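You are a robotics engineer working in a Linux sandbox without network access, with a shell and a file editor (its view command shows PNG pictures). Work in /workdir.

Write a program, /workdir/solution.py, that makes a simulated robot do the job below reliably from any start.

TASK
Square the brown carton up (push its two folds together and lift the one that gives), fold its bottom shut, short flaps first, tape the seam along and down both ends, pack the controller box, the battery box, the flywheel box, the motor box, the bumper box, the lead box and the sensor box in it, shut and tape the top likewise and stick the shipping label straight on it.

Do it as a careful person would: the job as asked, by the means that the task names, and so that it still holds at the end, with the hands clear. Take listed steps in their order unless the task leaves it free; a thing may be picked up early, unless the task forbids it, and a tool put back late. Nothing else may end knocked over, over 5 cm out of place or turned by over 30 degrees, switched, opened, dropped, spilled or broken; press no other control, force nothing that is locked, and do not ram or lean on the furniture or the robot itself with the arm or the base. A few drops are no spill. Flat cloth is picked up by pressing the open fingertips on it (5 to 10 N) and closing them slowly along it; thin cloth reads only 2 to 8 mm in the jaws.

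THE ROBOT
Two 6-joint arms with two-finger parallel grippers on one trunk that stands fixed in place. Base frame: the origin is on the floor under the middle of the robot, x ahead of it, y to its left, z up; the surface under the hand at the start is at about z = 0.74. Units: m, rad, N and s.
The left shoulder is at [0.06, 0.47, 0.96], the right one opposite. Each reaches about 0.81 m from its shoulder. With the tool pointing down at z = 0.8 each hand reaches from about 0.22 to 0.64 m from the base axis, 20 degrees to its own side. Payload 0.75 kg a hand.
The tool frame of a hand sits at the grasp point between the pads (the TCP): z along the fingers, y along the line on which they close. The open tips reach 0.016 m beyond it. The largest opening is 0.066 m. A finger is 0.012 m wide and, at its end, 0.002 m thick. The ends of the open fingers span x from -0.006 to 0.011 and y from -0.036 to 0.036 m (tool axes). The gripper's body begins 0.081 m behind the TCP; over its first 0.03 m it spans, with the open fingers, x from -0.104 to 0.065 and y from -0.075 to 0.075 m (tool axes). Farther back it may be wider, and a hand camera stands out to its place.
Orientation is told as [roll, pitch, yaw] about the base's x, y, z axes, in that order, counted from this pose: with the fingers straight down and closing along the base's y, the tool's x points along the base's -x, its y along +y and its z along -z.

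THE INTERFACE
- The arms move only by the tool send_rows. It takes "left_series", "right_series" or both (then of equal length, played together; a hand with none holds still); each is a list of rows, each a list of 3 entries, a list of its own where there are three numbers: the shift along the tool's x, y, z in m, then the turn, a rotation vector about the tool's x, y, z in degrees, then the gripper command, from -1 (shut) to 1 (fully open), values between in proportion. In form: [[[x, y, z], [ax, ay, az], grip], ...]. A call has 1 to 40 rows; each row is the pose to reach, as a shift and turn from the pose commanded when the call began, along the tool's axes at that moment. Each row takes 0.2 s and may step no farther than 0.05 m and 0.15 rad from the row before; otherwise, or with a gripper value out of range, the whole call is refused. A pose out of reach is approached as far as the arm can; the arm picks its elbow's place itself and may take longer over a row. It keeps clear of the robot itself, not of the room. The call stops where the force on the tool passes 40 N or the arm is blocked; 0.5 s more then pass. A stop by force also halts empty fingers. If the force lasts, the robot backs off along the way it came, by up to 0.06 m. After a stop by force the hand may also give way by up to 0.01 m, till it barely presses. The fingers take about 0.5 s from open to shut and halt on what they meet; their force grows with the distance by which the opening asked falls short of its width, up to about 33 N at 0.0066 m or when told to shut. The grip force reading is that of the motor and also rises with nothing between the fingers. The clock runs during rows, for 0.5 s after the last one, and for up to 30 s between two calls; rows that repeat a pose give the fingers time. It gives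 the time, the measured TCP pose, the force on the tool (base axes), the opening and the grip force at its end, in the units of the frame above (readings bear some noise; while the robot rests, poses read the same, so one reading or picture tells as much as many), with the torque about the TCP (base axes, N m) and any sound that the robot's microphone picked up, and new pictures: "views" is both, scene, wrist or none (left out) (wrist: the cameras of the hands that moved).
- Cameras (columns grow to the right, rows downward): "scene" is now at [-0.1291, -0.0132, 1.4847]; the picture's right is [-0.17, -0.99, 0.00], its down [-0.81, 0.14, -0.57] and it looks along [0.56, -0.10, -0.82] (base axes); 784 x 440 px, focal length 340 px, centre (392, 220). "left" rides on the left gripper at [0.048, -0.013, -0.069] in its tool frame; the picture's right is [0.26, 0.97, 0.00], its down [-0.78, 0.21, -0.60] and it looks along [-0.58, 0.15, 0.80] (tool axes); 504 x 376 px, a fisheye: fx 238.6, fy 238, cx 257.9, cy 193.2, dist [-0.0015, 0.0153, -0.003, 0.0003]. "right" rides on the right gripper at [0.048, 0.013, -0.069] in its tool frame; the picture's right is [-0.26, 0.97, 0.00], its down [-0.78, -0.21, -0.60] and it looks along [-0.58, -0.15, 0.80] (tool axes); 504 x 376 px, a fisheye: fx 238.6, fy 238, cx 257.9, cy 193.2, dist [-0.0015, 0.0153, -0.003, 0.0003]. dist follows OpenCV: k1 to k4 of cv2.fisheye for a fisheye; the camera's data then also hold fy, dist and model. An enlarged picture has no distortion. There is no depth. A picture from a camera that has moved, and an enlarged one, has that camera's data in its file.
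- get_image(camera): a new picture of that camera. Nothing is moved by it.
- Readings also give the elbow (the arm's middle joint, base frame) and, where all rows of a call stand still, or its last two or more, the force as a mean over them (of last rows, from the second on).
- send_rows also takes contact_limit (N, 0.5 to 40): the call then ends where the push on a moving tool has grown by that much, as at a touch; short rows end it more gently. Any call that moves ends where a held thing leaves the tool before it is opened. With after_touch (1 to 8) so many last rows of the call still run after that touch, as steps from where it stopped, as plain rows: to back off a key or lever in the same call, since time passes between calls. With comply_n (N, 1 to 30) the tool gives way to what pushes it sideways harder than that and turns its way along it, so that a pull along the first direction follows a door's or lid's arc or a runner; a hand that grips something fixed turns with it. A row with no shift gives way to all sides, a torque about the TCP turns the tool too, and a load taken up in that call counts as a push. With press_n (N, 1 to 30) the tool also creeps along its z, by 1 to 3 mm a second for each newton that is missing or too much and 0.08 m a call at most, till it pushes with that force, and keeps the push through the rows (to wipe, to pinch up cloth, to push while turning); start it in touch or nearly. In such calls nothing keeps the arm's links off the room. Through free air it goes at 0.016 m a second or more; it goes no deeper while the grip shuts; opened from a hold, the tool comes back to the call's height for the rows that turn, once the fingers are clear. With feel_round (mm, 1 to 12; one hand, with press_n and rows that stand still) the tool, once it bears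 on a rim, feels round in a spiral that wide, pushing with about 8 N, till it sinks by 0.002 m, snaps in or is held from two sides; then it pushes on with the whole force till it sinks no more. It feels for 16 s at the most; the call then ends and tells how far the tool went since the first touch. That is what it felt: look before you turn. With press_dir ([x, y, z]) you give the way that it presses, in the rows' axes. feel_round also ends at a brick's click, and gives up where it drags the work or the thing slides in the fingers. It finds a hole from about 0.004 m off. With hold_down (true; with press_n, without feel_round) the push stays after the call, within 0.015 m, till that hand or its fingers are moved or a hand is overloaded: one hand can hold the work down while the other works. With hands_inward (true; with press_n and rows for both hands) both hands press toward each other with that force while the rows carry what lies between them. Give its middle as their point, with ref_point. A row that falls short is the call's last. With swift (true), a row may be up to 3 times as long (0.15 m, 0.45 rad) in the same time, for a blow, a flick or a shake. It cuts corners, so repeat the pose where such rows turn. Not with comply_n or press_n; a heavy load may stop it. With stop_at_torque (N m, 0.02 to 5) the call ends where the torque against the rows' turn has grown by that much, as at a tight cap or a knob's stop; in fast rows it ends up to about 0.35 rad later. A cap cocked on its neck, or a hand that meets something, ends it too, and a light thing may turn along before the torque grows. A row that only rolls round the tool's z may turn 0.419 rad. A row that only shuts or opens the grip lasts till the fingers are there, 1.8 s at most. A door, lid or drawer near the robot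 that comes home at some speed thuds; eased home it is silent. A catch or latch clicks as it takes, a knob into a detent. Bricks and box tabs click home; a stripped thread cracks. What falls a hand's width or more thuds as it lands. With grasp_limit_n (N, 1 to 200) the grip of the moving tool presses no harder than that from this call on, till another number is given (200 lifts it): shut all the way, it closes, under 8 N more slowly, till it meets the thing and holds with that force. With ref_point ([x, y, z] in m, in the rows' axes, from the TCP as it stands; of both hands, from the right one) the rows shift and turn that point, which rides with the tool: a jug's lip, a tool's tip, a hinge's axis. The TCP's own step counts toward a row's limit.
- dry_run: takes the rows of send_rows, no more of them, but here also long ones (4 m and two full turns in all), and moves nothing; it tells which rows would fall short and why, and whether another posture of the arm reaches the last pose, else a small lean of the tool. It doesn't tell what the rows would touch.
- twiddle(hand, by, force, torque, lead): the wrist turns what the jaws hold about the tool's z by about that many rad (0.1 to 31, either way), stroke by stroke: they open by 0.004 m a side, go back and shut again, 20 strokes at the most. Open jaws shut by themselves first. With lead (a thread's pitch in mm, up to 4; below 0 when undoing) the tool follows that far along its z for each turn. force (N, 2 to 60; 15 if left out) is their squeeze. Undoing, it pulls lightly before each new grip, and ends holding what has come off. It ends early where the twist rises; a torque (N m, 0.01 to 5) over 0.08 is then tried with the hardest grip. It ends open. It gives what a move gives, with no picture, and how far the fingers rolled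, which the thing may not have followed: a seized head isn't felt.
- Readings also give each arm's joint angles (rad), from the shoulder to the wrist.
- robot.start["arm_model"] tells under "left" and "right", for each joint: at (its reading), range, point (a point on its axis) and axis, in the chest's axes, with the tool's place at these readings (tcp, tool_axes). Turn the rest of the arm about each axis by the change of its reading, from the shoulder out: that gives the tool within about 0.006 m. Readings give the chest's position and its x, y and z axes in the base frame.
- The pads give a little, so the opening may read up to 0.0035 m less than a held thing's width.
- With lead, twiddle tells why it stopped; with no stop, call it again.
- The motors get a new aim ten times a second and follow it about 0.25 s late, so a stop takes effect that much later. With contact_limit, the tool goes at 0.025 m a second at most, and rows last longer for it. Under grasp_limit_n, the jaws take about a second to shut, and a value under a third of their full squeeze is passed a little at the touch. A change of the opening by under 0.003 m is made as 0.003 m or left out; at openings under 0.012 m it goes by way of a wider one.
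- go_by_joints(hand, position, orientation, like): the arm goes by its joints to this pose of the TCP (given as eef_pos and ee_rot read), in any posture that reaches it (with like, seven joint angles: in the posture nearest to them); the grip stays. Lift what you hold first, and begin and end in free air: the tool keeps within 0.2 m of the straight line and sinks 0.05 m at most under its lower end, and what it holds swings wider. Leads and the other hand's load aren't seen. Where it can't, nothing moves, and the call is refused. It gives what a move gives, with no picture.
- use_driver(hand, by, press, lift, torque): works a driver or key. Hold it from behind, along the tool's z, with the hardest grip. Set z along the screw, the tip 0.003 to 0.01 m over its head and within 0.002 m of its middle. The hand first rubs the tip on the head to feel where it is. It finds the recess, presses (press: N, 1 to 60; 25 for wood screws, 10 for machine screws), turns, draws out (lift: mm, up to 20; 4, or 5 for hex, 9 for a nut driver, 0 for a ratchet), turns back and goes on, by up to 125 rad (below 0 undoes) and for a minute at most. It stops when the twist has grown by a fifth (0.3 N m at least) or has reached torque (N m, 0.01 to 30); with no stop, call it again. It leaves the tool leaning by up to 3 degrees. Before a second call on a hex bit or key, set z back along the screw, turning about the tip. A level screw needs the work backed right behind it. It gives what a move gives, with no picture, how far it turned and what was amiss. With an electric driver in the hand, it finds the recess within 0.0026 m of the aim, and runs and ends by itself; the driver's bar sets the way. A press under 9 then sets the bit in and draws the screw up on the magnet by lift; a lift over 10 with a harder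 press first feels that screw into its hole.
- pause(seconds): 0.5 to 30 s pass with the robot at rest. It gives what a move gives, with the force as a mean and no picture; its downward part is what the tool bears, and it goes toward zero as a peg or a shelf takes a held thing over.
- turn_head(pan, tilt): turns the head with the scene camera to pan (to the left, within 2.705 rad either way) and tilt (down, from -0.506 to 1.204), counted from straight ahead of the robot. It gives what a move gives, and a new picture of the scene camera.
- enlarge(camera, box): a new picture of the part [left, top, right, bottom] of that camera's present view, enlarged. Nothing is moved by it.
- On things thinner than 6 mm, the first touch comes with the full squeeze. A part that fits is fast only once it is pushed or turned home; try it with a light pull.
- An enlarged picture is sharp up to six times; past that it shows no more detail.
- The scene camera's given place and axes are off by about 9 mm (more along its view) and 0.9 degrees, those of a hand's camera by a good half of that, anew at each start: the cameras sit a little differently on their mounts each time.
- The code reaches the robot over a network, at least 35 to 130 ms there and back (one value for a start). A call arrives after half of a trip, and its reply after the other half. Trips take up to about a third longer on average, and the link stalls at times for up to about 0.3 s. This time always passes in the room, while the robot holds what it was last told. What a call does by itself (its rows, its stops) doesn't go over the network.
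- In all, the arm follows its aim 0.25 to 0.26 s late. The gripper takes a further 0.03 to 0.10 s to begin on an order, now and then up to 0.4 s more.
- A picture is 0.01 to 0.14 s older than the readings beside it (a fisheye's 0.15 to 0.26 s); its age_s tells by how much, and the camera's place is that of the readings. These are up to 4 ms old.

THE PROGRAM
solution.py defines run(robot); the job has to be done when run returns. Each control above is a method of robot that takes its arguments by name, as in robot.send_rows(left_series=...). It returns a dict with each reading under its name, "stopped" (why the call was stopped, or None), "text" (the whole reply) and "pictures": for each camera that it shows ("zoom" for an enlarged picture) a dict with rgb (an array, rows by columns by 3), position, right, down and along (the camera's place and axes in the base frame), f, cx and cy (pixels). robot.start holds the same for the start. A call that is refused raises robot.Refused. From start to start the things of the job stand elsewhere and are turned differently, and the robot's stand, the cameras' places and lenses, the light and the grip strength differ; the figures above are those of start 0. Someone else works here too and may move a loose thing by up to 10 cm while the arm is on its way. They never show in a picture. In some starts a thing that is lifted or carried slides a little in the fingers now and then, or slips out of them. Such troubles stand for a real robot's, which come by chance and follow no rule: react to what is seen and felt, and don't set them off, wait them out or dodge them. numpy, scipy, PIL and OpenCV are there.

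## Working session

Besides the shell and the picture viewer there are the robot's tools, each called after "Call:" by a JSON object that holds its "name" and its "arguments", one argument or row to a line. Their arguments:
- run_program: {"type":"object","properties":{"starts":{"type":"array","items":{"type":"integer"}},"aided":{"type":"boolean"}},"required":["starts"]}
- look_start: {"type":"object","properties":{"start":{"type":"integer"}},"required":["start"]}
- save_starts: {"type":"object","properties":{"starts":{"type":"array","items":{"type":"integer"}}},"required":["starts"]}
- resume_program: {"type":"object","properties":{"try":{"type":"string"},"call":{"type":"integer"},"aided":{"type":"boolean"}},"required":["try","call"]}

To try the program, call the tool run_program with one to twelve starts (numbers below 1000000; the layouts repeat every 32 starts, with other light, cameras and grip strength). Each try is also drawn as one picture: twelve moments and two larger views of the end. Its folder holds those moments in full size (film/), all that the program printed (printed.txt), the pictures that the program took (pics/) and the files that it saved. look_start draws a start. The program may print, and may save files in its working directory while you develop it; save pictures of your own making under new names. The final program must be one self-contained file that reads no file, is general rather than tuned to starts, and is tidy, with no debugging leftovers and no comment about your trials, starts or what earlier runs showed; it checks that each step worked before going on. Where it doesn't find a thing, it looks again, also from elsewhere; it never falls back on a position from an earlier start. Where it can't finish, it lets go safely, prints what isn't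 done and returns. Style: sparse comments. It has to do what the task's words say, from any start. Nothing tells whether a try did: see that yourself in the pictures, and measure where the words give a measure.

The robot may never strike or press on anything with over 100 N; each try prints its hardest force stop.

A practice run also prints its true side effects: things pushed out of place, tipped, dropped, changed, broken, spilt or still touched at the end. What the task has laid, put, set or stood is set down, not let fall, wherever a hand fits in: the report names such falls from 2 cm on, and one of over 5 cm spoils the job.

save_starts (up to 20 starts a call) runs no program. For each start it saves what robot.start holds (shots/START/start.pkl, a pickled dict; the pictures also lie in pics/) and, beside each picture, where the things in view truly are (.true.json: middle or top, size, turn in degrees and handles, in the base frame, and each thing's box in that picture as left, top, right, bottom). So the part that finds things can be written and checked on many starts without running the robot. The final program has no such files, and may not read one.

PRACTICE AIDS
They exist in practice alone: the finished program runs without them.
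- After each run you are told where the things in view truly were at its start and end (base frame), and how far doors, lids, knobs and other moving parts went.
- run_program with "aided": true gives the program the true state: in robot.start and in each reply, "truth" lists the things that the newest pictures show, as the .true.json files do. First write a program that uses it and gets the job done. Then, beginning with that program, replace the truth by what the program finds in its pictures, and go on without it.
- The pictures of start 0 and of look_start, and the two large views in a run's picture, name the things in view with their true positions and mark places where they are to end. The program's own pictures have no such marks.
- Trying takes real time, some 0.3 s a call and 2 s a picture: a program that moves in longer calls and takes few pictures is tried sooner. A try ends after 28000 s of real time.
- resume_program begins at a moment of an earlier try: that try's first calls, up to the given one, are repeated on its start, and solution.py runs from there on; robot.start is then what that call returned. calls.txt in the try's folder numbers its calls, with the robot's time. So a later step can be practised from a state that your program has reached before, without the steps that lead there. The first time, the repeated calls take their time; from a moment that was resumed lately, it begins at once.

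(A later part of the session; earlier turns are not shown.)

```bash
cd /workdir && cat src/see.py
```

```text
# ------------------------------------------------------------------ shapes

BOXES = {  # size, and hue as (red - green, green - blue) of the colour scaled to a top of 1
    "controller": ((0.078, 0.052, 0.024), (-0.18, -0.43)),
    "battery": ((0.088, 0.042, 0.032), (0.18, 0.60)),
    "flywheel": ((0.056, 0.056, 0.020), None),
    "motor": ((0.050, 0.050, 0.038), (0.65, 0.03)),
    "bumper": ((0.064, 0.044, 0.028), (0.47, 0.32)),
    "lead": ((0.070, 0.040, 0.026), (-0.47, 0.33)),
    "sensor": ((0.052, 0.038, 0.022), (0.24, -0.42)),
}
ARM_ERRORS = np.repeat((0.015, 0.05, 0.005, 0.004, 0.008), 3)  # arm joints, wrist joints, base, camera place and turn
CARD, RED = (0.19, 0.215), (0.62, 0.04)


def cuboid(x, y, z):
    return np.array(list(itertools.product(x, y, z)), float)


def prism(profile, near, far=None):
    """A profile in x and z, drawn out along y."""
    return np.array([(x, y, z) for x, z in profile for y in (-near, far or near)])


def disc(x, y, radius, z):
    return np.array([(x + radius * np.cos(a), y + radius * np.sin(a), k) for a in np.arange(24) * np.pi / 12 for k in z])


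def placed(shape, centre, yaw):
    return [centre + piece @ rot_z(rad(yaw)).T for piece in shape]


FLAT = [prism([(-0.205, 0), (-0.205, 0.008), (-0.035, 0.014), (0.205, 0.014), (0.205, 0.006), (0.035, 0)], 0.0485),
        prism([(-0.201, 0.004), (-0.201, 0.008), (-0.039, 0.014), (-0.039, 0.01)], 0.1327),
        prism([(-0.031, 0.01), (-0.031, 0.014), (0.201, 0.014), (0.201, 0.01)], 0.1365),
        prism([(-0.201, 0), (-0.201, 0.004), (0.031, 0.004), (0.031, 0)], 0.1365),
        prism([(0.039, 0), (0.039, 0.004), (0.201, 0.01), (0.201, 0.006)], 0.1327)]
GUN = [cuboid((-0.063, 0.065), (-0.011, 0.011), (0.014, 0.044)), disc(0.125, 0.023, 0.037, (0.055,))]
FEEDER = [cuboid((-0.06, 0.06), (-0.034, 0.075), (0, 0.072))]
LABEL = [cuboid((-0.038, 0.038), (-0.057, 0.057), (0.075,))]
ON_FLAPS, UPRIGHT = 0.187, 0.105  # height of the upper hinges over the table
LEFT, NEAR, RIGHT, FAR = SIDES = (0, 90, 180, 270)  # the carton's walls, as turns from its axis
CLOSED = (90, 90, 90, 90)


def section(notch, shear=90):
    """The outline of the four walls, or of the narrower flaps, with the end walls at that angle."""
    up, out = heading(shear)[:2], heading(shear - 90)[:2]
    return [p for i in (-1, 1) for k in (-1, 1) for p in (vec(i * (0.12 - notch), k * 0.004) + k * 0.085 * up,
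                                                          vec(i * 0.12, 0) + k * (0.085 - notch) * up + i * 0.004 * out)]


def tube(shear, far):
    """The lying carton, its end walls raised by that angle; `far` is how far it reaches beyond its walls' middle."""
    middle = vec(0, 0.004) + 0.085 * heading(shear)[:2]
    return [prism(section(0, shear) + middle, 0.0485), prism(section(0.004, shear) + middle, 0.135, far)]


class Carton:
    """The standing carton: its middle on the table, its long axis, its rim's height and its upper flaps' angles."""

    def __init__(self, centre, axis, rim, angles=(0, 0, 0, 0)):
        self.centre, self.axis, self.rim, self.angles = vec(*centre[:2], TABLE), axis, rim, angles

    def out(self, side):
        return heading(self.axis + side)

    def at(self, along=0.0, near=0.0, up=0.0):
        return self.centre + along * self.out(LEFT) + near * self.out(NEAR) + (self.rim + up) * EZ

    def on_flap(self, side, angle, reach=0.062, off=0.0):
        """A point over the outer face of a flap that is folded in by that angle."""
        out, c, s = self.out(side), np.cos(rad(angle)), np.sin(rad(angle))
        hinge = self.at() + (0.087 * out if side % 180 else 0.122 * out - 0.004 * EZ)
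        return hinge + reach * (c * EZ - s * out) + (0.002 + off) * (c * out + s * EZ)

    def shape(self, angles):
        own = Carton((0, 0), 0, self.rim - TABLE)
        parts = ((0.004, (0, self.rim)), (0, (self.rim - 0.099, self.rim - 0.002)))
        return [np.array([(*p, z) for p in section(notch) for z in heights]) for notch, heights in parts] + [
            np.array([own.on_flap(side, angle, reach, off) + k * (0.116 if side % 180 else 0.081) * own.out(side + 90)
                      for reach, off, k in cuboid((0, 0.086), (-0.004, 0), (-1, 1))]) for side, angle in zip(SIDES, angles)]

    def block(self):
        height = self.rim + max(0.004, 0.086 * np.cos(rad(min(self.angles))))
        return Block(self.centre + height / 2 * EZ, self.axis, (0.248, 0.178, height))


# ------------------------------------------------------------------ pictures

class View:
    """A picture, where its camera truly was, and its colours relative to the table's."""

    def __init__(self, picture, position=None, axes=None, white=None):
        self.picture = picture
        self.position = picture["position"] if position is None else position
        self.axes = camera_axes(picture) if axes is None else axes
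        self.rgb = cv2.GaussianBlur(picture["rgb"].astype(np.float32), (0, 0), 0.8) + 4
        self.white = self.table_colour() if white is None else white
        tint = self.rgb / self.white
        top = tint.max(-1)
        self.hue = -np.diff(tint, axis=-1) / top[..., None]
        pale = top[(norm(self.hue) < 0.06) & (top > 0.45)]
        self.light = top / (np.percentile(pale, 70) if pale.size > 0.05 * top.size else 1)

    def project(self, points):
        pic, d = self.picture, (points - self.position) @ self.axes
        if pic.get("model") == "fisheye":
            r = norm(d[..., :2]) + 1e-12
            t = np.arctan2(r, d[..., 2])
            scale = t * np.polyval([*pic["dist"][::-1], 1], t * t) / r
        else:
            scale = 1 / np.maximum(d[..., 2], 1e-3)
        return d[..., :2] * scale[..., None] * (pic["f"], pic.get("fy", pic["f"])) + (pic["cx"], pic["cy"])

    def point(self, pixel, z):
        """Where the ray of a pixel of an undistorted picture comes to the height z."""
        pic = self.picture
        ray = self.axes @ vec(pixel[0] - pic["cx"], pixel[1] - pic["cy"], pic["f"])
        return self.position + ray * (z - self.position[2]) / ray[2]

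    def scale(self, point):
        return self.picture["f"] / norm(point - self.position)

    @staticmethod
    def sample(image, pixels, outside=np.nan):
        return map_coordinates(image, [pixels[..., 1] - 0.5, pixels[..., 0] - 0.5], order=1, cval=outside)

    def read(self, image, points):
        return self.sample(image, self.project(points))

    def table_colour(self):
        points = cuboid(np.linspace(0.3, 0.68, 30), np.linspace(-0.6, 0.4, 60), (TABLE,))
        colours = np.stack([self.read(self.rgb[..., k], points) for k in range(3)], -1)
        colours = colours[np.isfinite(colours[:, 0])]
        return np.median(colours[colours.min(1) > np.percentile(colours.min(1), 75)], 0)

    def likeness(self, hue):
        """How much each pixel has of a hue, from 0 to 1; None stands for black."""
        if hue is None:
            return np.clip((0.68 - self.light) / 0.3, 0, 1) * np.clip((0.2 - norm(self.hue)) / 0.06, 0, 1)
        hue = np.array(hue, np.float32)
        share = self.hue @ hue / (hue @ hue)
        off = norm(self.hue - share[..., None] * hue) / (0.035 + 0.075 * norm(hue))
        fits = np.clip(2 - off, 0, 1) * np.clip((1.7 - share) / 0.25, 0, 1) * np.clip((self.light - 0.14) / 0.06, 0, 1)
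        return np.clip(share, 0, 1) * fits

    def card(self):
        """The likeness to card; NaN where something dark stands before it."""
        dark = (self.light < 0.3) & (norm(self.hue) < 0.15)
        dark = cv2.morphologyEx(dark.astype(np.uint8), cv2.MORPH_OPEN, np.ones((9, 9), np.uint8))
        return np.where(cv2.dilate(dark, np.ones((5, 5), np.uint8)), np.float32("nan"), self.likeness(CARD))

    def outline(self, pieces, spacing=0.005):
        """Points on the silhouette of convex pieces, and its direction at each."""
        axes = frame(np.vstack(pieces).mean(0) - self.position, x=EY)

        def flat(points):
            d = (points - self.position) @ axes
            return d[..., :2] / d[..., 2:]

        rings = [v[cv2.convexHull(flat(v).astype(np.float32) * 1000, returnPoints=False)[:, 0]] for v in pieces]
        found = []
        for ring in rings:
            for a, b in zip(ring, np.roll(ring, -1, 0)):
                n = int(round(norm(b - a) / spacing))
                found += [np.r_[a + (b - a) * (k + 0.5) / n, unit(b - a)] for k in range(n)]
        points, along = np.hsplit(np.array(found), 2)
        beside = flat(points) + 0.002 * unit(flat(points + 0.001 * along) - flat(points))[:, ::-1] * (1, -1)
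        keep = np.ones(len(points), bool)
        for ring in rings:
            a = flat(ring)
            outward = (np.roll(a, -1, 0) - a)[:, ::-1] * (1, -1)
            keep &= ((beside[:, None] - a) * outward).sum(-1).max(1) > 0
        return points[keep], along[keep]

    def normals(self, points, along):
        pixels = self.project(points)
        return pixels, unit(self.project(points + 0.001 * along) - pixels)[:, ::-1] * (1, -1)

    def edges(self, field, points, along, reach):
        """The steps in a field near outline points: which have one, their normals, and the pixels of the steps."""
        pixels, normal = self.normals(points, along)
        offsets = np.arange(-np.ceil(reach) - 4, np.ceil(reach) + 4.1, 0.5)
        profile = self.sample(field, pixels[:, None] + normal[:, None] * offsets[:, None])
        total = np.cumsum(np.nan_to_num(profile), 1)
        step = (2 * total[:, 6:-6] - total[:, :-12] - total[:, 12:]) / 6
        step[np.isnan(profile[:, :-12] + profile[:, 12:])] = 0
        offsets = offsets[6:-6] + 0.25
        best = np.argmax((step * (1 - 0.25 * np.abs(offsets) / offsets.max()))[:, 1:-1], 1) + 1
        a, b, c = (step[np.arange(len(step)), best + k] for k in (-1, 0, 1))
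        at = offsets[best] + 0.25 * np.clip((a - c) / np.minimum(a - 2 * b + c, -1e-6), -2, 2)
        return (b > 0.33) & (b >= a - 0.01) & (b >= c - 0.01), normal, pixels + normal * at[:, None]

    def search(self, field, shape, centre, yaws, radius, step):
        """The place on a grid round the centre, and the yaw, at which a shape's outline has the most contrast."""
        grid = np.arange(-radius, radius + step / 2, step)
        shifts, width = cuboid(grid, grid, (0,)), max(2.0, 0.8 * step * self.scale(centre))
        field, best = cv2.GaussianBlur(np.nan_to_num(field), (0, 0), width / 2), (-9.0,)
        for yaw in yaws:
            points, along = self.outline(placed(shape, centre, yaw), max(0.006, 1.2 * step))
            normal, pixels = self.normals(points, along)[1] * width, self.project(points + shifts[:, None])
            score = np.nan_to_num(self.sample(field, pixels - normal) - self.sample(field, pixels + normal)).mean(1)
            best = max(best, (score.max(), centre + shifts[score.argmax()], yaw), key=lambda b: b[0])
        return best[1:]

    def fit(self, field, shape, centre, yaw, reaches=(0.008, 0.004, 0.003)):
        """Slides a shape onto the edges of a field; gives its place, its yaw and the share of its outline found."""
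        scale, share = self.scale(centre), 0.0
        for reach in reaches:
            points, along = self.outline(placed(shape, centre, yaw), 0.003)
            good, normal, target = self.edges(field, points, along, reach * scale)
            if good.sum() < 12:
                return centre, yaw, 0.0

            def misfit(x):
                moved = centre + vec(x[0], x[1], 0) + (points[good] - centre) @ rot_z(x[2]).T
                return np.r_[((self.project(moved) - target[good]) * normal[good]).sum(1) / scale / reach, x * (3, 3, 0.3)]

            result = least_squares(misfit, np.zeros(3), loss="cauchy", f_scale=0.3, x_scale=(1, 1, 10))
            if norm(result.x[:2]) > 0.005 + 2 * reach:
                return centre, yaw, 0.0
            centre, yaw = centre + vec(*result.x[:2], 0), yaw + np.degrees(result.x[2])
            visible = max(np.isfinite(self.read(field, points)).sum(), 0.6 * len(points))
            share = np.clip(2 - 2 * np.abs(result.fun[:-3]), 0, 1).sum() / visible
        return centre, yaw, share

    def blobs(self, field, area, z):
        """Middles of the patches of a field that are about as large as an area, the largest first."""
        size = 1 + 2 * int(0.003 * self.scale(vec(0.45, 0, TABLE)))
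        mask = cv2.morphologyEx((field > 0.6).astype(np.uint8), cv2.MORPH_CLOSE, np.ones((size, size), np.uint8))
        stats, middles = cv2.connectedComponentsWithStats(mask)[2:]
        found = [(n, self.point(middle + 0.5, z)) for n, middle in zip(stats[1:, 4], middles[1:]) if n > 15]
        found = [(n / self.scale(p) ** 2 / area, p) for n, p in found if 0.2 < p[0] < 0.85 and -0.8 < p[1] < 0.75]
        return [p for n, p in sorted(found, key=lambda f: -f[0]) if 0.12 < n < 8]

    def find_box(self, name, near=None, floor=TABLE):
        """The box as a Block, on whichever face it lies, and how well it fits."""
        size, hue = BOXES[name]
        field, best = self.likeness(hue), (None, 0.0)
        spots = self.blobs(field, size[0] * size[1], floor + 0.015)[:6] if near is None else [near]
        for order in ((0, 1, 2), (0, 2, 1), (1, 2, 0)):
            x, y, z = (size[k] for k in order)
            shape = [CORNERS * (x, y, z) / 2]
            for spot in spots:
                spot = vec(*spot[:2], floor + z / 2)
                centre, yaw, share = self.fit(field, shape, *self.search(field, shape, spot, range(0, 180, 12), 0.016, 0.004))
                inside = np.nan_to_num(self.read(field, centre + CORNERS * (x, y, z) / 4 @ rot_z(rad(yaw)).T)).mean()
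                if inside > 0.4 and share > best[1] + 0.1 * (best[0] is not None and best[0].size[2] != z):
                    best = Block(centre, yaw, (x, y, z)), share
            if best[1] > 0.8:
                break
        return best

    def find_flat(self, centre=None, yaw=None, radius=0.024):
        field = self.card()
        if centre is None:
            centre, yaw = self.search(field, FLAT, vec(0.42, -0.1, TABLE), range(-138, -41, 6), 0.3, 0.02)
        guess = self.search(field, FLAT, centre, yaw + np.arange(-9, 10, 3), radius, radius / 5)
        return self.fit(field, FLAT, *guess, reaches=(0.012, 0.006, 0.003))

    def find_card(self, build, options, centre, yaw):
        """The option whose shape fits the card best, near a place or else farther off: (option, centre, yaw, share)."""
        field, best = self.card(), (None, centre, yaw, 0.0)
        for wide in (False, True):
            for option in options:
                shape = build(option)
                guess = self.search(field, shape, centre, yaw + np.arange(-40, 41, 10), 0.144, 0.016) if wide else (centre, yaw)
                guess = self.search(field, shape, guess[0], guess[1] + np.arange(-8, 9, 4), 0.024, 0.006)
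                best = max(best, (option, *self.fit(field, shape, *guess, reaches=(0.012, 0.007))), key=lambda b: b[3])
            if best[3] > 0.45:
                break
        return best

    def find_gun(self):
        field = self.likeness(RED)
        fits = [self.fit(field, GUN, *self.search(field, GUN, vec(*spot[:2], TABLE), range(-60, 61, 5), 0.03, 0.006))
                for spot in self.blobs(field, 0.005, TABLE + 0.03)[:5]]
        return max(fits, key=lambda f: f[2], default=(None, 0.0, 0.0))

    def find_label(self):
        """The label on its feeder: found by the dark feeder, placed by its own edges."""
        dark, pale = self.likeness(None), np.clip((self.light - 0.4) / 0.4, 0, 1)
        fits = []
        for spot in self.blobs(dark, 0.016, TABLE + 0.04)[:5]:
            guess = self.search(dark, FEEDER, vec(*spot[:2], TABLE), range(-130, -45, 6), 0.048, 0.008)
            guess = self.search(pale, LABEL, guess[0], guess[1] + np.arange(-12, 13, 3), 0.018, 0.003)
            fits.append(self.fit(pale, LABEL, *guess, reaches=(0.004, 0.003)))
        return max(fits, key=lambda f: f[2], default=(None, 0.0, 0.0))

    def find_table(self):
        """The x of the table's near edge and the y of its left edge."""
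        pale = np.clip(1.5 - norm(cv2.GaussianBlur(self.hue, (0, 0), 1.5)) / 0.03, 0, 1) * (self.light > 0.4)
        xs, ys = np.arange(0.1, 0.66, 0.005), np.arange(-0.6, 0.85, 0.005)
        top = np.nan_to_num(self.read(pale, cuboid(xs, ys, (TABLE,)))).reshape(len(xs), -1)
        rows, columns = top[:, ys < 0.35].mean(1), top[xs > 0.32].mean(0)
        near = xs[np.argmax(np.cumsum(0.2 - rows))]
        return near, ys[np.argmax(np.cumsum(np.where(ys < 0.3, 1, columns - 0.35)))]


class Eyes:
    """Takes pictures with the calibrated cameras."""

    def __init__(self, rig):
        self.rig = rig
        self.error = np.zeros(6)
        self.whole = rig.robot.turn_head(pan=0.0, tilt=0.9)["pictures"]["scene"]
        self.white = {"scene": View(self.whole).white}

    @staticmethod
    def scene_camera(picture, error):
        return picture["position"] + error[:3], expm(error[3:]) @ camera_axes(picture)

    def hand_camera(self, h, q, offset, base, mount):
        (p, R), (place, axes) = fk(h, q + offset)[:2], self.rig.arm[h].eye
        return p + base + R @ (place + mount[:3]), R @ expm(mount[3:]) @ axes

    def scene(self, points=None):
        """A new picture of the scene camera, enlarged on these points."""
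        if points is None:
            picture = self.rig.robot.get_image(camera="scene")["pictures"]["scene"]
        else:
            pixels = View(self.whole, *self.scene_camera(self.whole, self.error), self.white["scene"]).project(points)
            size = vec(*self.whole["rgb"].shape[1::-1])
            half = size * np.clip((np.ptp(pixels, axis=0) / size).max(), 1 / 5, 1) / 2
            middle = np.clip((pixels.min(0) + pixels.max(0)) / 2, half, size - half)
            box = [int(k) for k in (*(middle - half), *(middle + half))]
            picture = self.rig.robot.enlarge(camera="scene", box=box)["pictures"]["zoom"]
        return View(picture, *self.scene_camera(picture, self.error), self.white["scene"])

    def hand(self, h):
        rig, arm = self.rig, self.rig.arm[h]
        rig.play({h: [(arm.want, arm.gap, arm.push)]}, views="wrist")
        camera = self.hand_camera(h, rig.joints(h), arm.offset, arm.base, arm.mount)
        return View(rig.last["pictures"][h], *camera, self.white.get(h))

    def postures(self, h, target, direction, spread, distances):
        """Easy postures in free air from which a hand's camera looks at the target in about that direction."""
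        rig, (place, axes), poses = self.rig, self.rig.arm[h].eye, []
        for *off, roll, far in rig.random.uniform((-1, -1, -1, 0, distances[0]), (1, 1, 1, 2 * np.pi, distances[1]), (1500, 5)):
            look = unit(direction + np.multiply(off, spread))
            R = frame(look, x=EX + 0.01 * EZ) @ rot_z(roll) @ rot_x(-0.25) @ axes.T
            poses.append(Pose(target - far * look - R @ place, R))
        Q = rig.arm[h].postures(poses).reshape(-1, 6)
        Q = Q[(margin(Q) > 0.2) & (np.abs(Q[:, 4]) > 0.3) & (Q[:, 2] > 0.7) & (np.abs(Q[:, 3]) < 2.3)]
        Q = Q[rig.clearance(h, Q) > 0.04] if len(Q) else Q
        if not len(Q):
            raise Failed(f"the {h} hand finds no place to look from")
        return Q

    def peer(self, h, target, direction, distances=(0.16, 0.3)):
        Q = self.postures(h, target, direction, 0.3, distances)
        self.rig.travel(h, Q[np.argmin(norm(Q - REST))])
        return self.hand(h)

    def viewpoints(self, h, target, count):
        """Postures that show the target and tell the most about the arm's errors."""
        Q = self.postures(h, target, vec(0.3, 0.45 * SIDE[h], -1), (0.6, 0.65, 0), (0.27, 0.38))
        errors = np.array([np.hstack([jacobian(h, q), np.eye(6)[:, :3], np.kron(np.eye(2), fk(h, q)[1])]) for q in Q])
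        gains = errors.swapaxes(1, 2) @ (errors / np.repeat((0.002, 0.005), 3)[:, None] ** 2)
        known, chosen = np.diag(ARM_ERRORS ** -2), []
        for _ in range(count):
            i = np.argmax(np.linalg.slogdet(known + gains)[1])
            known, gains[i] = known + gains[i], 0
            chosen.append(Q[i])
        return sorted(chosen, key=lambda q: (q[4] < 0, q[5]))

    def calibrate(self, shots, centre, yaw):
        """Fits the errors of both arms and of all cameras to views (camera, joint angles, View) of the flat carton."""
        spread = np.r_[np.repeat((0.007, 0.012), 3), 0.05, 0.05, 5, ARM_ERRORS, ARM_ERRORS]
        x = np.zeros(len(spread))

        def unpack(x):
            e = x * spread
            return e[:6], (centre + vec(e[6], e[7], 0), yaw + e[8]), {h: np.split(a, (6, 9)) for h, a in zip(HANDS, np.split(e[9:], 2))}

        def aim_views(x):
            error, flat, arms = unpack(x)
            for h, q, view in shots:
                view.position, view.axes = self.hand_camera(h, q, *arms[h]) if h in arms else self.scene_camera(view.picture, error)
            return flat

        def misfit(x):
            at, turn = aim_views(x)
            return np.concatenate([((view.project(at + points @ rot_z(rad(turn)).T) - target) * normal).sum(1)
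                                   for view, points, normal, target in seen] + [x])

        fields = [view.card() for _, _, view in shots]
        places = [view.find_flat(centre, yaw, 0.06)[:2] for _, _, view in shots]
        for reach in (12, 12, 6, 3, 2):
            seen, counts = [], []
            for (_, _, view), field, (at, turn) in zip(shots, fields, places):
                points, along = view.outline(placed(FLAT, at, turn), 0.008)
                good, normal, target = view.edges(field, points, along, reach)
                seen.append((view, (points[good] - at) @ rot_z(rad(turn)), normal[good], target[good]))
                counts.append(good.mean())
            result = least_squares(misfit, x, loss="soft_l1" if reach > 6 else "cauchy", f_scale=max(0.6, reach / 6), max_nfev=15)
            x = result.x
            places = [aim_views(x)] * len(shots)
        self.error, flat, arms = unpack(x)
        for h, (offset, base, mount) in arms.items():
            self.rig.arm[h].offset, self.rig.arm[h].base, self.rig.arm[h].mount = offset, base, mount
        log("cal res", np.median(np.abs(result.fun)).round(2), np.round(counts, 2))  #D
        return flat, counts
```

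```bash
cd /workdir && cat src/paths.py src/dev.py
```

```text
# ------------------------------------------------------------------ where the hands go on the carton

def leant(toward, degrees, twist=0):
    """Tool axes with the wrist and the tool's x leaning toward a level direction."""
    return frame(leaning(toward, degrees), x=toward) @ rot_z(rad(twist))


def at_fold(h, fold, u, squeeze, lift=0.0, up=0.0):
    """A shut hand at its fold of the flat carton; `fold` is the left one."""
    if h == "left":
        return tip_at(fold + (squeeze / 2 - 0.004) * u + up * EZ, leant(-u, 27), SHUT)
    return tip_at(fold + (0.42 - squeeze / 2) * u + (0.002 + lift + up) * EZ, leant(-u, 10), SHUT)


def at_corner(h, foot, u, shear):
    """The left hand behind the tube's foot, the right one over its raised corner."""
    squeeze = np.interp(shear, (25, 60, 90, 100), (0.016, 0.008, 0.008, 0))
    if h == "left":
        return tip_at(foot + 0.003 * EZ + (squeeze / 2 - 0.006) * u, leant(-u, np.interp(shear, (35, 90), (27, 50))), SHUT)
    up = u * np.cos(rad(shear)) + EZ * np.sin(rad(shear))
    R = leant(-u, np.interp(shear, (30, 90, 115), (10, 27, 38)))
    down = np.interp(shear, (70, 97), (0, 0.012)) * unit(up + EZ)
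    return tip_at(foot + (0.244 - squeeze / 2) * u + 0.17 * up + 0.008 * EZ + R @ vec(-0.011, 0, 0.014) - down, R, SHUT)


def raising(h, fold, u, first, slide):
    """Poses that take the tube from one angle to square, while its foot slides."""
    shears = np.linspace(first, 90, 8)
    return [at_corner(h, fold + u * slide * (shear - first + 20) / (110 - first), u, shear) for shear in shears]


def standing_up(h, centre, yaw, shear, far, goal, pitch, most):
    """Pinching the near short flaps and tipping the lying carton over its far edge: approach, turn, and leaving."""
    height = np.interp(pitch, (15, 35), (0.058, 0.04))
    ahead = heading(yaw + wrap(goal.axis - yaw, 180) + 90)
    start, end = centre + far * heading(yaw + 90), goal.centre - 0.089 * ahead

    def pose(share, turn, rise, back=0.0, gap=SHUT):
        u = heading(yaw + share * wrap(goal.axis - yaw, 180))
        v = np.cross(EZ, u)
        grip = (SIDE[h] * 0.122 + (height + 0.085) / np.tan(rad(shear))) * u - (far + 0.112) * v + (0.089 + height) * EZ
        dip = rad(pitch + min(turn, most))
        R = frame(v * np.cos(dip) - EZ * np.sin(dip), y=-u)
        return Pose(start + (end - start) * share + rise * EZ + expm(-u * rad(turn)) @ grip - back * R[:, 2], R, gap)

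    lifted = [pose(share, share * most, 0.016) for share in np.linspace(0, 1, 9)]
    return ([pose(0, 0, 0.02, 0.06, 0.055), pose(0, 0, 0.005, 0.045, 0.055), pose(0, 0, 0, 0, 0.055)],
            lifted + [pose(1, most, 0), pose(1, 90, -0.002)], [pose(1, 90, 0, 0.02, 0.045), pose(1, 90, 0, 0.05, 0.045).moved(-0.03 * ahead)])


def short_flap(h, carton, angle, steep=0, reach=0.062, off=0.001):
    side = LEFT if h == "left" else RIGHT
    lean = np.interp(angle, (0, 60, 90, 150), (50, 35, 25, 6)) + steep
    return tip_at(carton.on_flap(side, angle, reach, off), leant(carton.out(side), lean, 180), SHUT)


def long_flap(h, carton, angle, skew, lean, off=0.001):
    """The left hand on the far long flap, the right one on the near one."""
    side, along = (FAR, 0.05) if h == "left" else (NEAR, 0.015)
    R = leant(carton.out(side + skew + (h == "left") * angle / 6), lean + np.interp(angle, (0, 90), (8, 0)))
    return tip_at(carton.on_flap(side, angle, 0.064, off) + along * carton.out(LEFT), R, SHUT if h == "left" else 0.04)


def straddling(carton, up=0.0):
    """The open left hand with a finger on either long flap."""
    return tip_at(carton.at(0.07, 0, 0.007 + up), leant(carton.out(-15), 45), OPEN)


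def dragging(carton, centre, axis, first, last, flip):
    """Pinching the near long flap and taking it along; the hand leans in the flap's plane."""
    def pinch(share, up, gap):
        there = Carton(carton.centre + share * (centre - carton.centre), carton.axis + share * (axis - carton.axis), carton.rim)
        R = frame(leaning(there.out(LEFT), first + share * (last - first)), y=flip * there.out(NEAR))
        return Pose(there.at(0, 0.087, 0.066 + up), R, gap)

    return [pinch(0, 0.05, 0.055), pinch(0, 0, 0.055), *(pinch(k, 0.001, SHUT) for k in np.linspace(0, 1, 5)), pinch(1, 0.06, 0.045)]


# The gun's frame: x along its handle to the nose, z up as it lies, the origin in the handle's middle.
GUN_TOOL = leant(-EX, 36)
GUN_GRIP = vec(0.04, 0, -0.012) - 0.01 * GUN_TOOL[:, 2]
ROLLER = vec(0.232, -0.031, 0)
GUN_BALLS = np.array([(-0.045, 0, 0, 0.022), (0.19, -0.012, 0, 0.03), (0.222, -0.025, 0, 0.026)]
                     + [(*p[:2], 0, 0.034) for p in disc(0.125, 0.023, 0.027, (0,))[::4]])


def in_hand(points):
    return (points - GUN_GRIP) @ GUN_TOOL


GUN_LOAD = np.c_[in_hand(GUN_BALLS[:, :3]), GUN_BALLS[:, 3]], 4.5, in_hand(vec(0.11, 0.012, 0)), in_hand(ROLLER)


def gun_path(centre, yaw, raised):
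    """Down to the lying gun and up again; with the nose raised over the table, the wrist stays bent."""
    axes = rot_z(rad(yaw))
    return [Pose(centre + (0.029 + up) * EZ + axes @ GUN_GRIP, axes @ rot_y(-rad(raised) * up / 0.12) @ GUN_TOOL, 0.056)
            for up in (0.12, 0.045, 0.02, 0, 0.12)]


def rolling(carton, along, up, tilt, inward=0.0, down=0.0):
    """The gun over the seam: its roller's place, its handle's angle from the axis, and its push on the carton."""
    t, w = carton.out(LEFT), carton.out(NEAR)
    nose = -t * np.cos(rad(tilt)) - EZ * np.sin(rad(tilt))
    axes = frame(w, x=nose)
    push = -np.sign(along) * inward * t - down * EZ
    return Pose(carton.at(along, 0, up) + 0.0014 * push + axes @ (GUN_GRIP - ROLLER), axes @ GUN_TOOL, SHUT, push)


def first_half(carton, force, more=0.0):
    """Up the right end wall, round its corner and along the seam to near the middle."""
    return [rolling(carton, *k) for k in (
        (-0.165, 0.0, 128), (-0.158, -0.04, 133), (-0.138, -0.04, 135), (-0.138, -0.04, 135, force), (-0.138, -0.004, 135, force),
        (-0.142, 0.014, 130), (-0.128, 0.028, 122), (more - 0.108, 0.028, 116), (more - 0.108, 0.016, 116, 0, force),
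        (-0.02, 0.016, 100, 0, force), (-0.025, 0.05, 95))]


def second_half(carton, force, more=0.0):
    """On along the seam, down the left end wall, and away till the blade has cut the tape."""
    return [rolling(carton, *k) for k in (
        (-0.025, 0.05, 60), (-0.04, 0.016, 60), (-0.04, 0.016, 60, 0, force), (0.116, 0.016, 45, 0, force), (0.138, 0.022, 36),
        (0.156 + more, 0.008, 30), (0.152 + more, -0.014, 27), (0.136 + more, -0.012, 26, force), (0.136 + more, -0.05, 26, force),
        (0.16 + more, -0.045, 32), (0.18, 0.0, 45), (0.15, 0.1, 60))]


def steadying(carton, up=0.0):
    """The shut left hand on the far long flap, out of the gun's way."""
    return tip_at(carton.at(0.03, -0.062, 0.009 + up), leant(carton.out(-50), 47), SHUT)


def making_way(carton):
    return [straddling(carton, 0.02), steadying(carton, 0.015), steadying(carton)]


def laying_down(h, carton, centre, axis, lean, twist, first):
    """A pad on either end wall, beside the near wall: lifted there, the carton tips over by its own weight."""
    start = carton.at(0, 0.069) * (1, 1, 0)

    def pose(share, height, roll, off=0.0, force=24.0):
        along = heading(carton.axis + share * (axis - carton.axis))
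        outward = -SIDE[h] * along
        R = expm(along * rad(first + roll)) @ leant(outward, lean, twist)
        pad = start + share * (centre - start) * (1, 1, 0) + (TABLE + height) * EZ + (0.124 + off) * outward
        return tip_at(pad - np.sign(R[:, 1] @ outward) * OPEN / 2 * R[:, 1], R, OPEN, -force * outward)

    return ([pose(0, 0.185, 0, 0.06, 0), pose(0, 0.153, 0, 0.02, 0)], [pose(0, 0.153, 0, 0, 0), pose(0, 0.153, 0)],
            [pose(0, 0.17, 0), pose(0.15, 0.2, 0), pose(0.4, 0.232, 0), pose(0.7, 0.235, 20), pose(1, 0.232, 40)],
            [pose(1, 0.156, 40), pose(1, 0.158, 40, 0.02, 0), pose(1, 0.19, 40, 0.06, 0)])


def stowing(carton, spot, lean, slide):
    """Down the carton's middle, where the hand has room, and only then along to the box's place."""
    down = box_grasp(spot, 0, lean, 0, slide)
    along = (down.p - carton.centre) @ carton.out(LEFT)

    def pose(share, z, start_lean=12):
        at = down.p + (1 - share) * (0.004 - along) * carton.out(LEFT)
        return Pose(vec(*at[:2], z), leant(carton.out(LEFT), start_lean + share * (lean - start_lean)), down.gap)

    low = TABLE + (0.102 if along > 0 else 0.085)
    return [pose(0, TABLE + 0.24, 20), pose(0.1, TABLE + 0.16), pose(0.92, max(low, down.p[2] + 0.03)), down.moved(0.012 * EZ), down]


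def wedging(carton):
    """The open right hand: one finger folds the right short flap, then both sink between the short flaps' edges."""
    R, t = leant(carton.out(NEAR), 15), carton.out(LEFT)
    fold = [carton.on_flap(RIGHT, angle, 0.066, 0.001) + OPEN / 2 * t for angle in range(0, 91, 10)]
    way = [carton.at(-0.125, 0, 0.11), carton.at(-0.115, 0, 0.064), *fold, carton.at(0, 0, -0.01), carton.at(0, 0, -0.028)]
    return [tip_at(p - 0.008 * carton.out(NEAR), R, OPEN) for p in way]


def pinning(carton):
    """The left hand folds the left short flap, in step with the wedge, and keeps it down from near its crease."""
    R = leant(carton.out(LEFT), 44)
    way = [carton.on_flap(LEFT, 0, 0.06, 0.045), carton.on_flap(LEFT, 0, 0.055, 0.015)]
    way += [carton.on_flap(LEFT, angle, np.interp(angle, (0, 105), (0.055, 0.038)), 0.002) for angle in np.linspace(0, 105, 10)]
    return [tip_at(p, R, SHUT) for p in way + way[-1:] * 2]


def changing_flaps(h, carton, *how):
    """A hand's way from the short flaps to its long flap."""
    start = long_flap(h, carton, 0, *how, off=0.03)
    if h == "left":
        R = leant(carton.out(-20), 41)
        way = [tip_at(carton.at(0.145, 0, 0.065), R, SHUT), tip_at(carton.at(0.16, -0.125, 0.07), R, SHUT)]
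    else:
        wedge = wedging(carton)[-1]
        way = [wedge.moved(-0.14 * wedge.R[:, 2]), start.moved(0.055 * EZ)]
    return way + [start]


def pinching(point, ahead, pitch, roll, gap=SHUT):
    """The right hand with one finger over the other, its tips at a point."""
    return tip_at(point, frame(leaning(-ahead, 90 - pitch), y=roll * EZ), gap)


def peeling(centre, yaw, pitch, roll):
    """To the label's free end, and up with it so that it peels off its backing."""
    ahead = heading(yaw + 90)
    return [pinching(centre + (0.075 + up) * EZ + (on - 0.045) * ahead, ahead, pitch, roll, gap) for on, up, gap in (
        (-0.05, 0.04, 0.03), (-0.03, 0.008, 0.03), (0, 0.005, 0.03), (0.008, 0.035, SHUT), (0.018, 0.075, SHUT), (0, 0.13, SHUT))]


LABEL_OFF = -0.043


def labelling(carton, pitch, roll):
    """The hanging label's end comes down first, and the hand lays the rest down round it; then away."""
    ahead = carton.out(LEFT)
    first = pitch + 13
    arc = [(0.057 - 0.1 * np.cos(rad(a)), 0.002 + 0.1 * np.sin(rad(a))) for a in (first, first - 10, first - 20, 10, 5)]
    way = [(arc[0][0], arc[0][1] + 0.05), (arc[0][0], arc[0][1] + 0.015), *arc]
    return ([pinching(carton.at(along, LABEL_OFF, up), ahead, pitch, roll) for along, up in way],
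            [pinching(carton.at(along, LABEL_OFF, up), ahead, pitch, roll, 0.012) for along, up in ((-0.045, 0.016), (-0.09, 0.02), (-0.12, 0.07))])


def dabbing(carton, along, up=0.0):
    return tip_at(carton.at(along, LABEL_OFF, 0.008 + up), leant(carton.out(-15), 45), 0.03)

# ---- dev helpers
import json, pickle, traceback, re
np.set_printoptions(precision=3, suppress=True, linewidth=170)
def log(*a):
    with open("log.txt", "a") as f: print(*a, file=f)
STATE = None
class Counter:
    def __init__(self, robot, n=0): self.r, self.n, self.start, self.Refused, self.truth = robot, n, robot.start, robot.Refused, {}; self.note(robot.start)
    def note(self, r):
        for t in r.get("truth", []): self.truth[t["name"]] = t
    def __getattr__(self, name):
        if name.startswith("__"): raise AttributeError(name)
        f = getattr(self.r, name)
        def call(**k):
            self.n += 1
            try: r = f(**k)
            except self.Refused as e:
                self.n -= 1; log(f"   #{self.n} {name} REFUSED {str(e)[:200]}"); raise
            self.note(r)
            if r.get("stopped"): log(f"   #{self.n} {name} STOP {r['stopped'][:120]}")
            for line in r.get("text", "").split("\n"):
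                if line.strip() and "allow a turn" not in line and "stops so far" not in line and "rip" not in line.replace("grip", "") and not line.startswith(("t:", "left_", "right_", "chest", "head", "truth")) and "png" not in line and name not in ("enlarge", "get_image") and not (r.get("stopped") and r["stopped"][:20] in line): log(f"   #{self.n} {name}: {line[:200]}")
            return r
        return call
def rep(g, tag, *hands):
    for h in hands or HANDS:
        a, b = g.pose(h), g.aim(h)
        log(f"{tag} #{g.robot.n} t={g.last['t']:.0f} {h[0]} tip{a.tip} e{((a.tip-b.tip)*1000).round(0)} r{np.degrees(logm(a.R@b.R.T)).round(0)} F{g.force(h).round(0)} w{g.width(h)*1000:.1f}")
def tr(g, key="carton"):
    out = []
    for t in g.robot.truth.values():
        if key in t["name"]:
            n = t["name"].replace("brown carton ", "").replace(" flap", "").replace("bottom", "b").replace("top", "t")
            if "now" in t: out.append(f"{n}={t['now']:.0f}")
            elif "inside" not in n: out.append(f"{n}:{t.get('top', t.get('centre'))} y{t.get('yaw')} t{t.get('tilt')}")
    log("   T", "; ".join(sorted(out)))
def cmp_box(g, name, box, share, tag):
    t = g.robot.truth.get(name + " box")
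    if box is None or t is None: log("   see", name, "none" if box is None else box.centre, round(share, 2), tag)
    elif tag is not False or share < 0.7: log("   see", name, {True: "near", False: "far"}.get(tag, tag), ((box.centre - t["centre"]) * 1000).round(), f"yaw {wrap(box.yaw - t['yaw'], 90):.0f} share {share:.2f}")
def cmp_grasp(g, h, name, box, how):
    t = g.robot.truth.get(name + " box"); a = g.pose(h)
    if t: log("   grasp", name, h, how, "finger-truth y", round((a.p - t["centre"]) @ a.R[:, 1] * 1000), "box", ((box.centre - t["centre"]) * 1000).round(), "lag", (g.lag(h) * 1000).round(), "w", round((g.width(h) - across(box, how[0])) * 1000, 1))
def cmp_all(j):
    T = j.rig.robot.truth
    if not T: return
    out = [f"{k[:3]}{((j.things[k].centre - T[k + ' box']['centre'])[:2] * 1000).round()}{wrap(j.things[k].yaw - T[k + ' box']['yaw'], 90):.0f}" for k in BOXES if k + " box" in T]
    t = T.get("red tape gun")
    if t and j.gun: out.append(f"gun{((j.gun[0] - t['handles'][0])[:2] * 1000).round()}{j.gun[1] - t['yaw']:.0f}")
    t = T.get("shipping label")
    if t: out.append(f"label{((j.label[0] - t['centre'])[:2] * 1000).round()}{j.label[1] - t['yaw']:.0f}" if j.label else "NO LABEL")
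    log("survey", " ".join(out), np.round(j.edges, 2))
def truth_of(g, name, key="now"):
    t = g.robot.truth.get("brown carton " + name)
    return None if t is None else t.get(key)
def cmp_tube(g, centre, yaw, shear, share):
    t = g.robot.truth.get("brown carton inside"); e = ""
    if t:
        u = heading(t["yaw"]); e = ((centre - vec(*t["top"][:2], TABLE) - 0.045 * np.cross(EZ, u)) * 1000).round()[:2], round(yaw - t["yaw"]), truth_of(g, "right wall"), truth_of(g, "left wall")
    log("   tube", centre[:2], round(yaw), "shear", shear, f"share {share:.2f} err", *e)
def cmp_carton(g, centre, axis, angles, share):
    T = g.robot.truth; t = T.get("brown carton inside"); e = ""
    if t: e = ((centre - vec(*t["top"][:2], TABLE)) * 1000).round()[:2], round(wrap(axis - t["yaw"], 180)), "tilt", t.get("tilt"), " ".join(f"{k.split()[2][0]}{k.split()[3][0]}{v['now']:.0f}" for k, v in sorted(T.items()) if "now" in v and abs(v["now"]) > 1.5)
    log("   carton", centre[:2], round(axis), angles, f"share {share:.2f} err", *e)
def cmp_gun(g, centre, yaw, share):
    t = g.robot.truth.get("red tape gun")
    log("   gun", f"share {share:.2f}", t and (((centre - t["handles"][0]) * 1000).round()[:2], round(yaw - t["yaw"])))
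def rep_roller(j):
    g, c = j.rig, j.carton; A = g.arm["right"]; axes = np.array([c.out(LEFT), c.out(NEAR), EZ])
    at = lambda P: (axes @ (P.p + P.R @ A.point - c.at()) * 1000).round()
    k = g.robot.truth.get("red tape gun"); tru = ""
    if k:
        t = axes[0]; o, m = np.array(k["handles"][0]), np.array(k["centre"]); d = m - o
        psi = np.arctan2(-d[2], -d @ t) + np.arctan2(0.0175, 0.0935); ug = -(t * np.cos(psi) + EZ * np.sin(psi))
        tru = f"true{(axes @ (m + 0.1385 * ug - 0.0485 * np.cross(axes[1], ug) - c.at()) * 1000).round()} psi{np.degrees(psi):.0f}"
    n = g.heard; g.heard = ""
    log(f"  #{g.robot.n} aim{at(g.aim('right'))} read{at(g.pose('right'))} {tru} F{(axes @ g.force('right')).round()} w{g.width('right') * 1000:.1f}", "rip" * n.count("rip,") , re.findall("heard[^\n]*", n))
def freeze(o, memo):
    if isinstance(o, Counter): return ("__robot__",)
    if type(o).__name__ in globals() and type(o).__module__ == __name__:
        if id(o) in memo: return ("__ref__", id(o))
        memo[id(o)] = 1
        return ("__obj__", type(o).__name__, id(o), freeze(o.__dict__, memo))
    if isinstance(o, dict):
        if id(o) in memo: return ("__ref__", id(o))
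        memo[id(o)] = o
        return ("__dict__", id(o), {k: (v * 0 if k == "rgb" else {} if k == "pictures" else freeze(v, memo)) for k, v in o.items()})
    if isinstance(o, (list, tuple)): return ("__seq__", type(o), [freeze(v, memo) for v in o])
    return o
def thaw(o, memo, robot):
    if not isinstance(o, tuple): return o
    if o[0] == "__robot__": return robot
    if o[0] == "__ref__": return memo[o[1]]
    if o[0] == "__seq__": return o[1](thaw(v, memo, robot) for v in o[2])
    if o[0] == "__dict__":
        d = memo[o[1]] = {}; d.update({k: thaw(v, memo, robot) for k, v in o[2].items()}); return d
    x = memo[o[2]] = object.__new__(globals()[o[1]]); x.__dict__ = thaw(o[3], memo, robot); return x
def ck(j, name):
    import zlib
    r = j.rig.robot; open(f"{name}.ck", "wb").write(zlib.compress(pickle.dumps((r.n, name, r.truth, freeze(j, {}))))); log(f"CK {name} #{r.n} t={j.rig.last['t']:.0f}")
def snap(j, P=(0.4, -0.05, 0.85), r=0.2, key="carton"):
    j.eyes.scene(Block(P, 0, (r, 2 * r, r)).corners())
    if key: tr(j.rig, key)
def dev_run(robot, steps):
    import zlib
    robot = Counter(robot)
    if STATE:
        robot.n, name, robot.truth, st = pickle.loads(zlib.decompress(STATE)); robot.note(robot.start); j = thaw(st, {}, robot)
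        if name in steps: steps = steps[steps.index(name) + 1:]
    else: j = Job(robot)
    try:
        for s in steps:
            if s == STOP: break
            (getattr(j, s) if hasattr(j, s) else lambda: globals()[s](j))(); ck(j, s)
        log("DONE")
    except Exception:
        log("FAIL", "".join(traceback.format_exc().splitlines(True)[-9:]))
STOP = None
```

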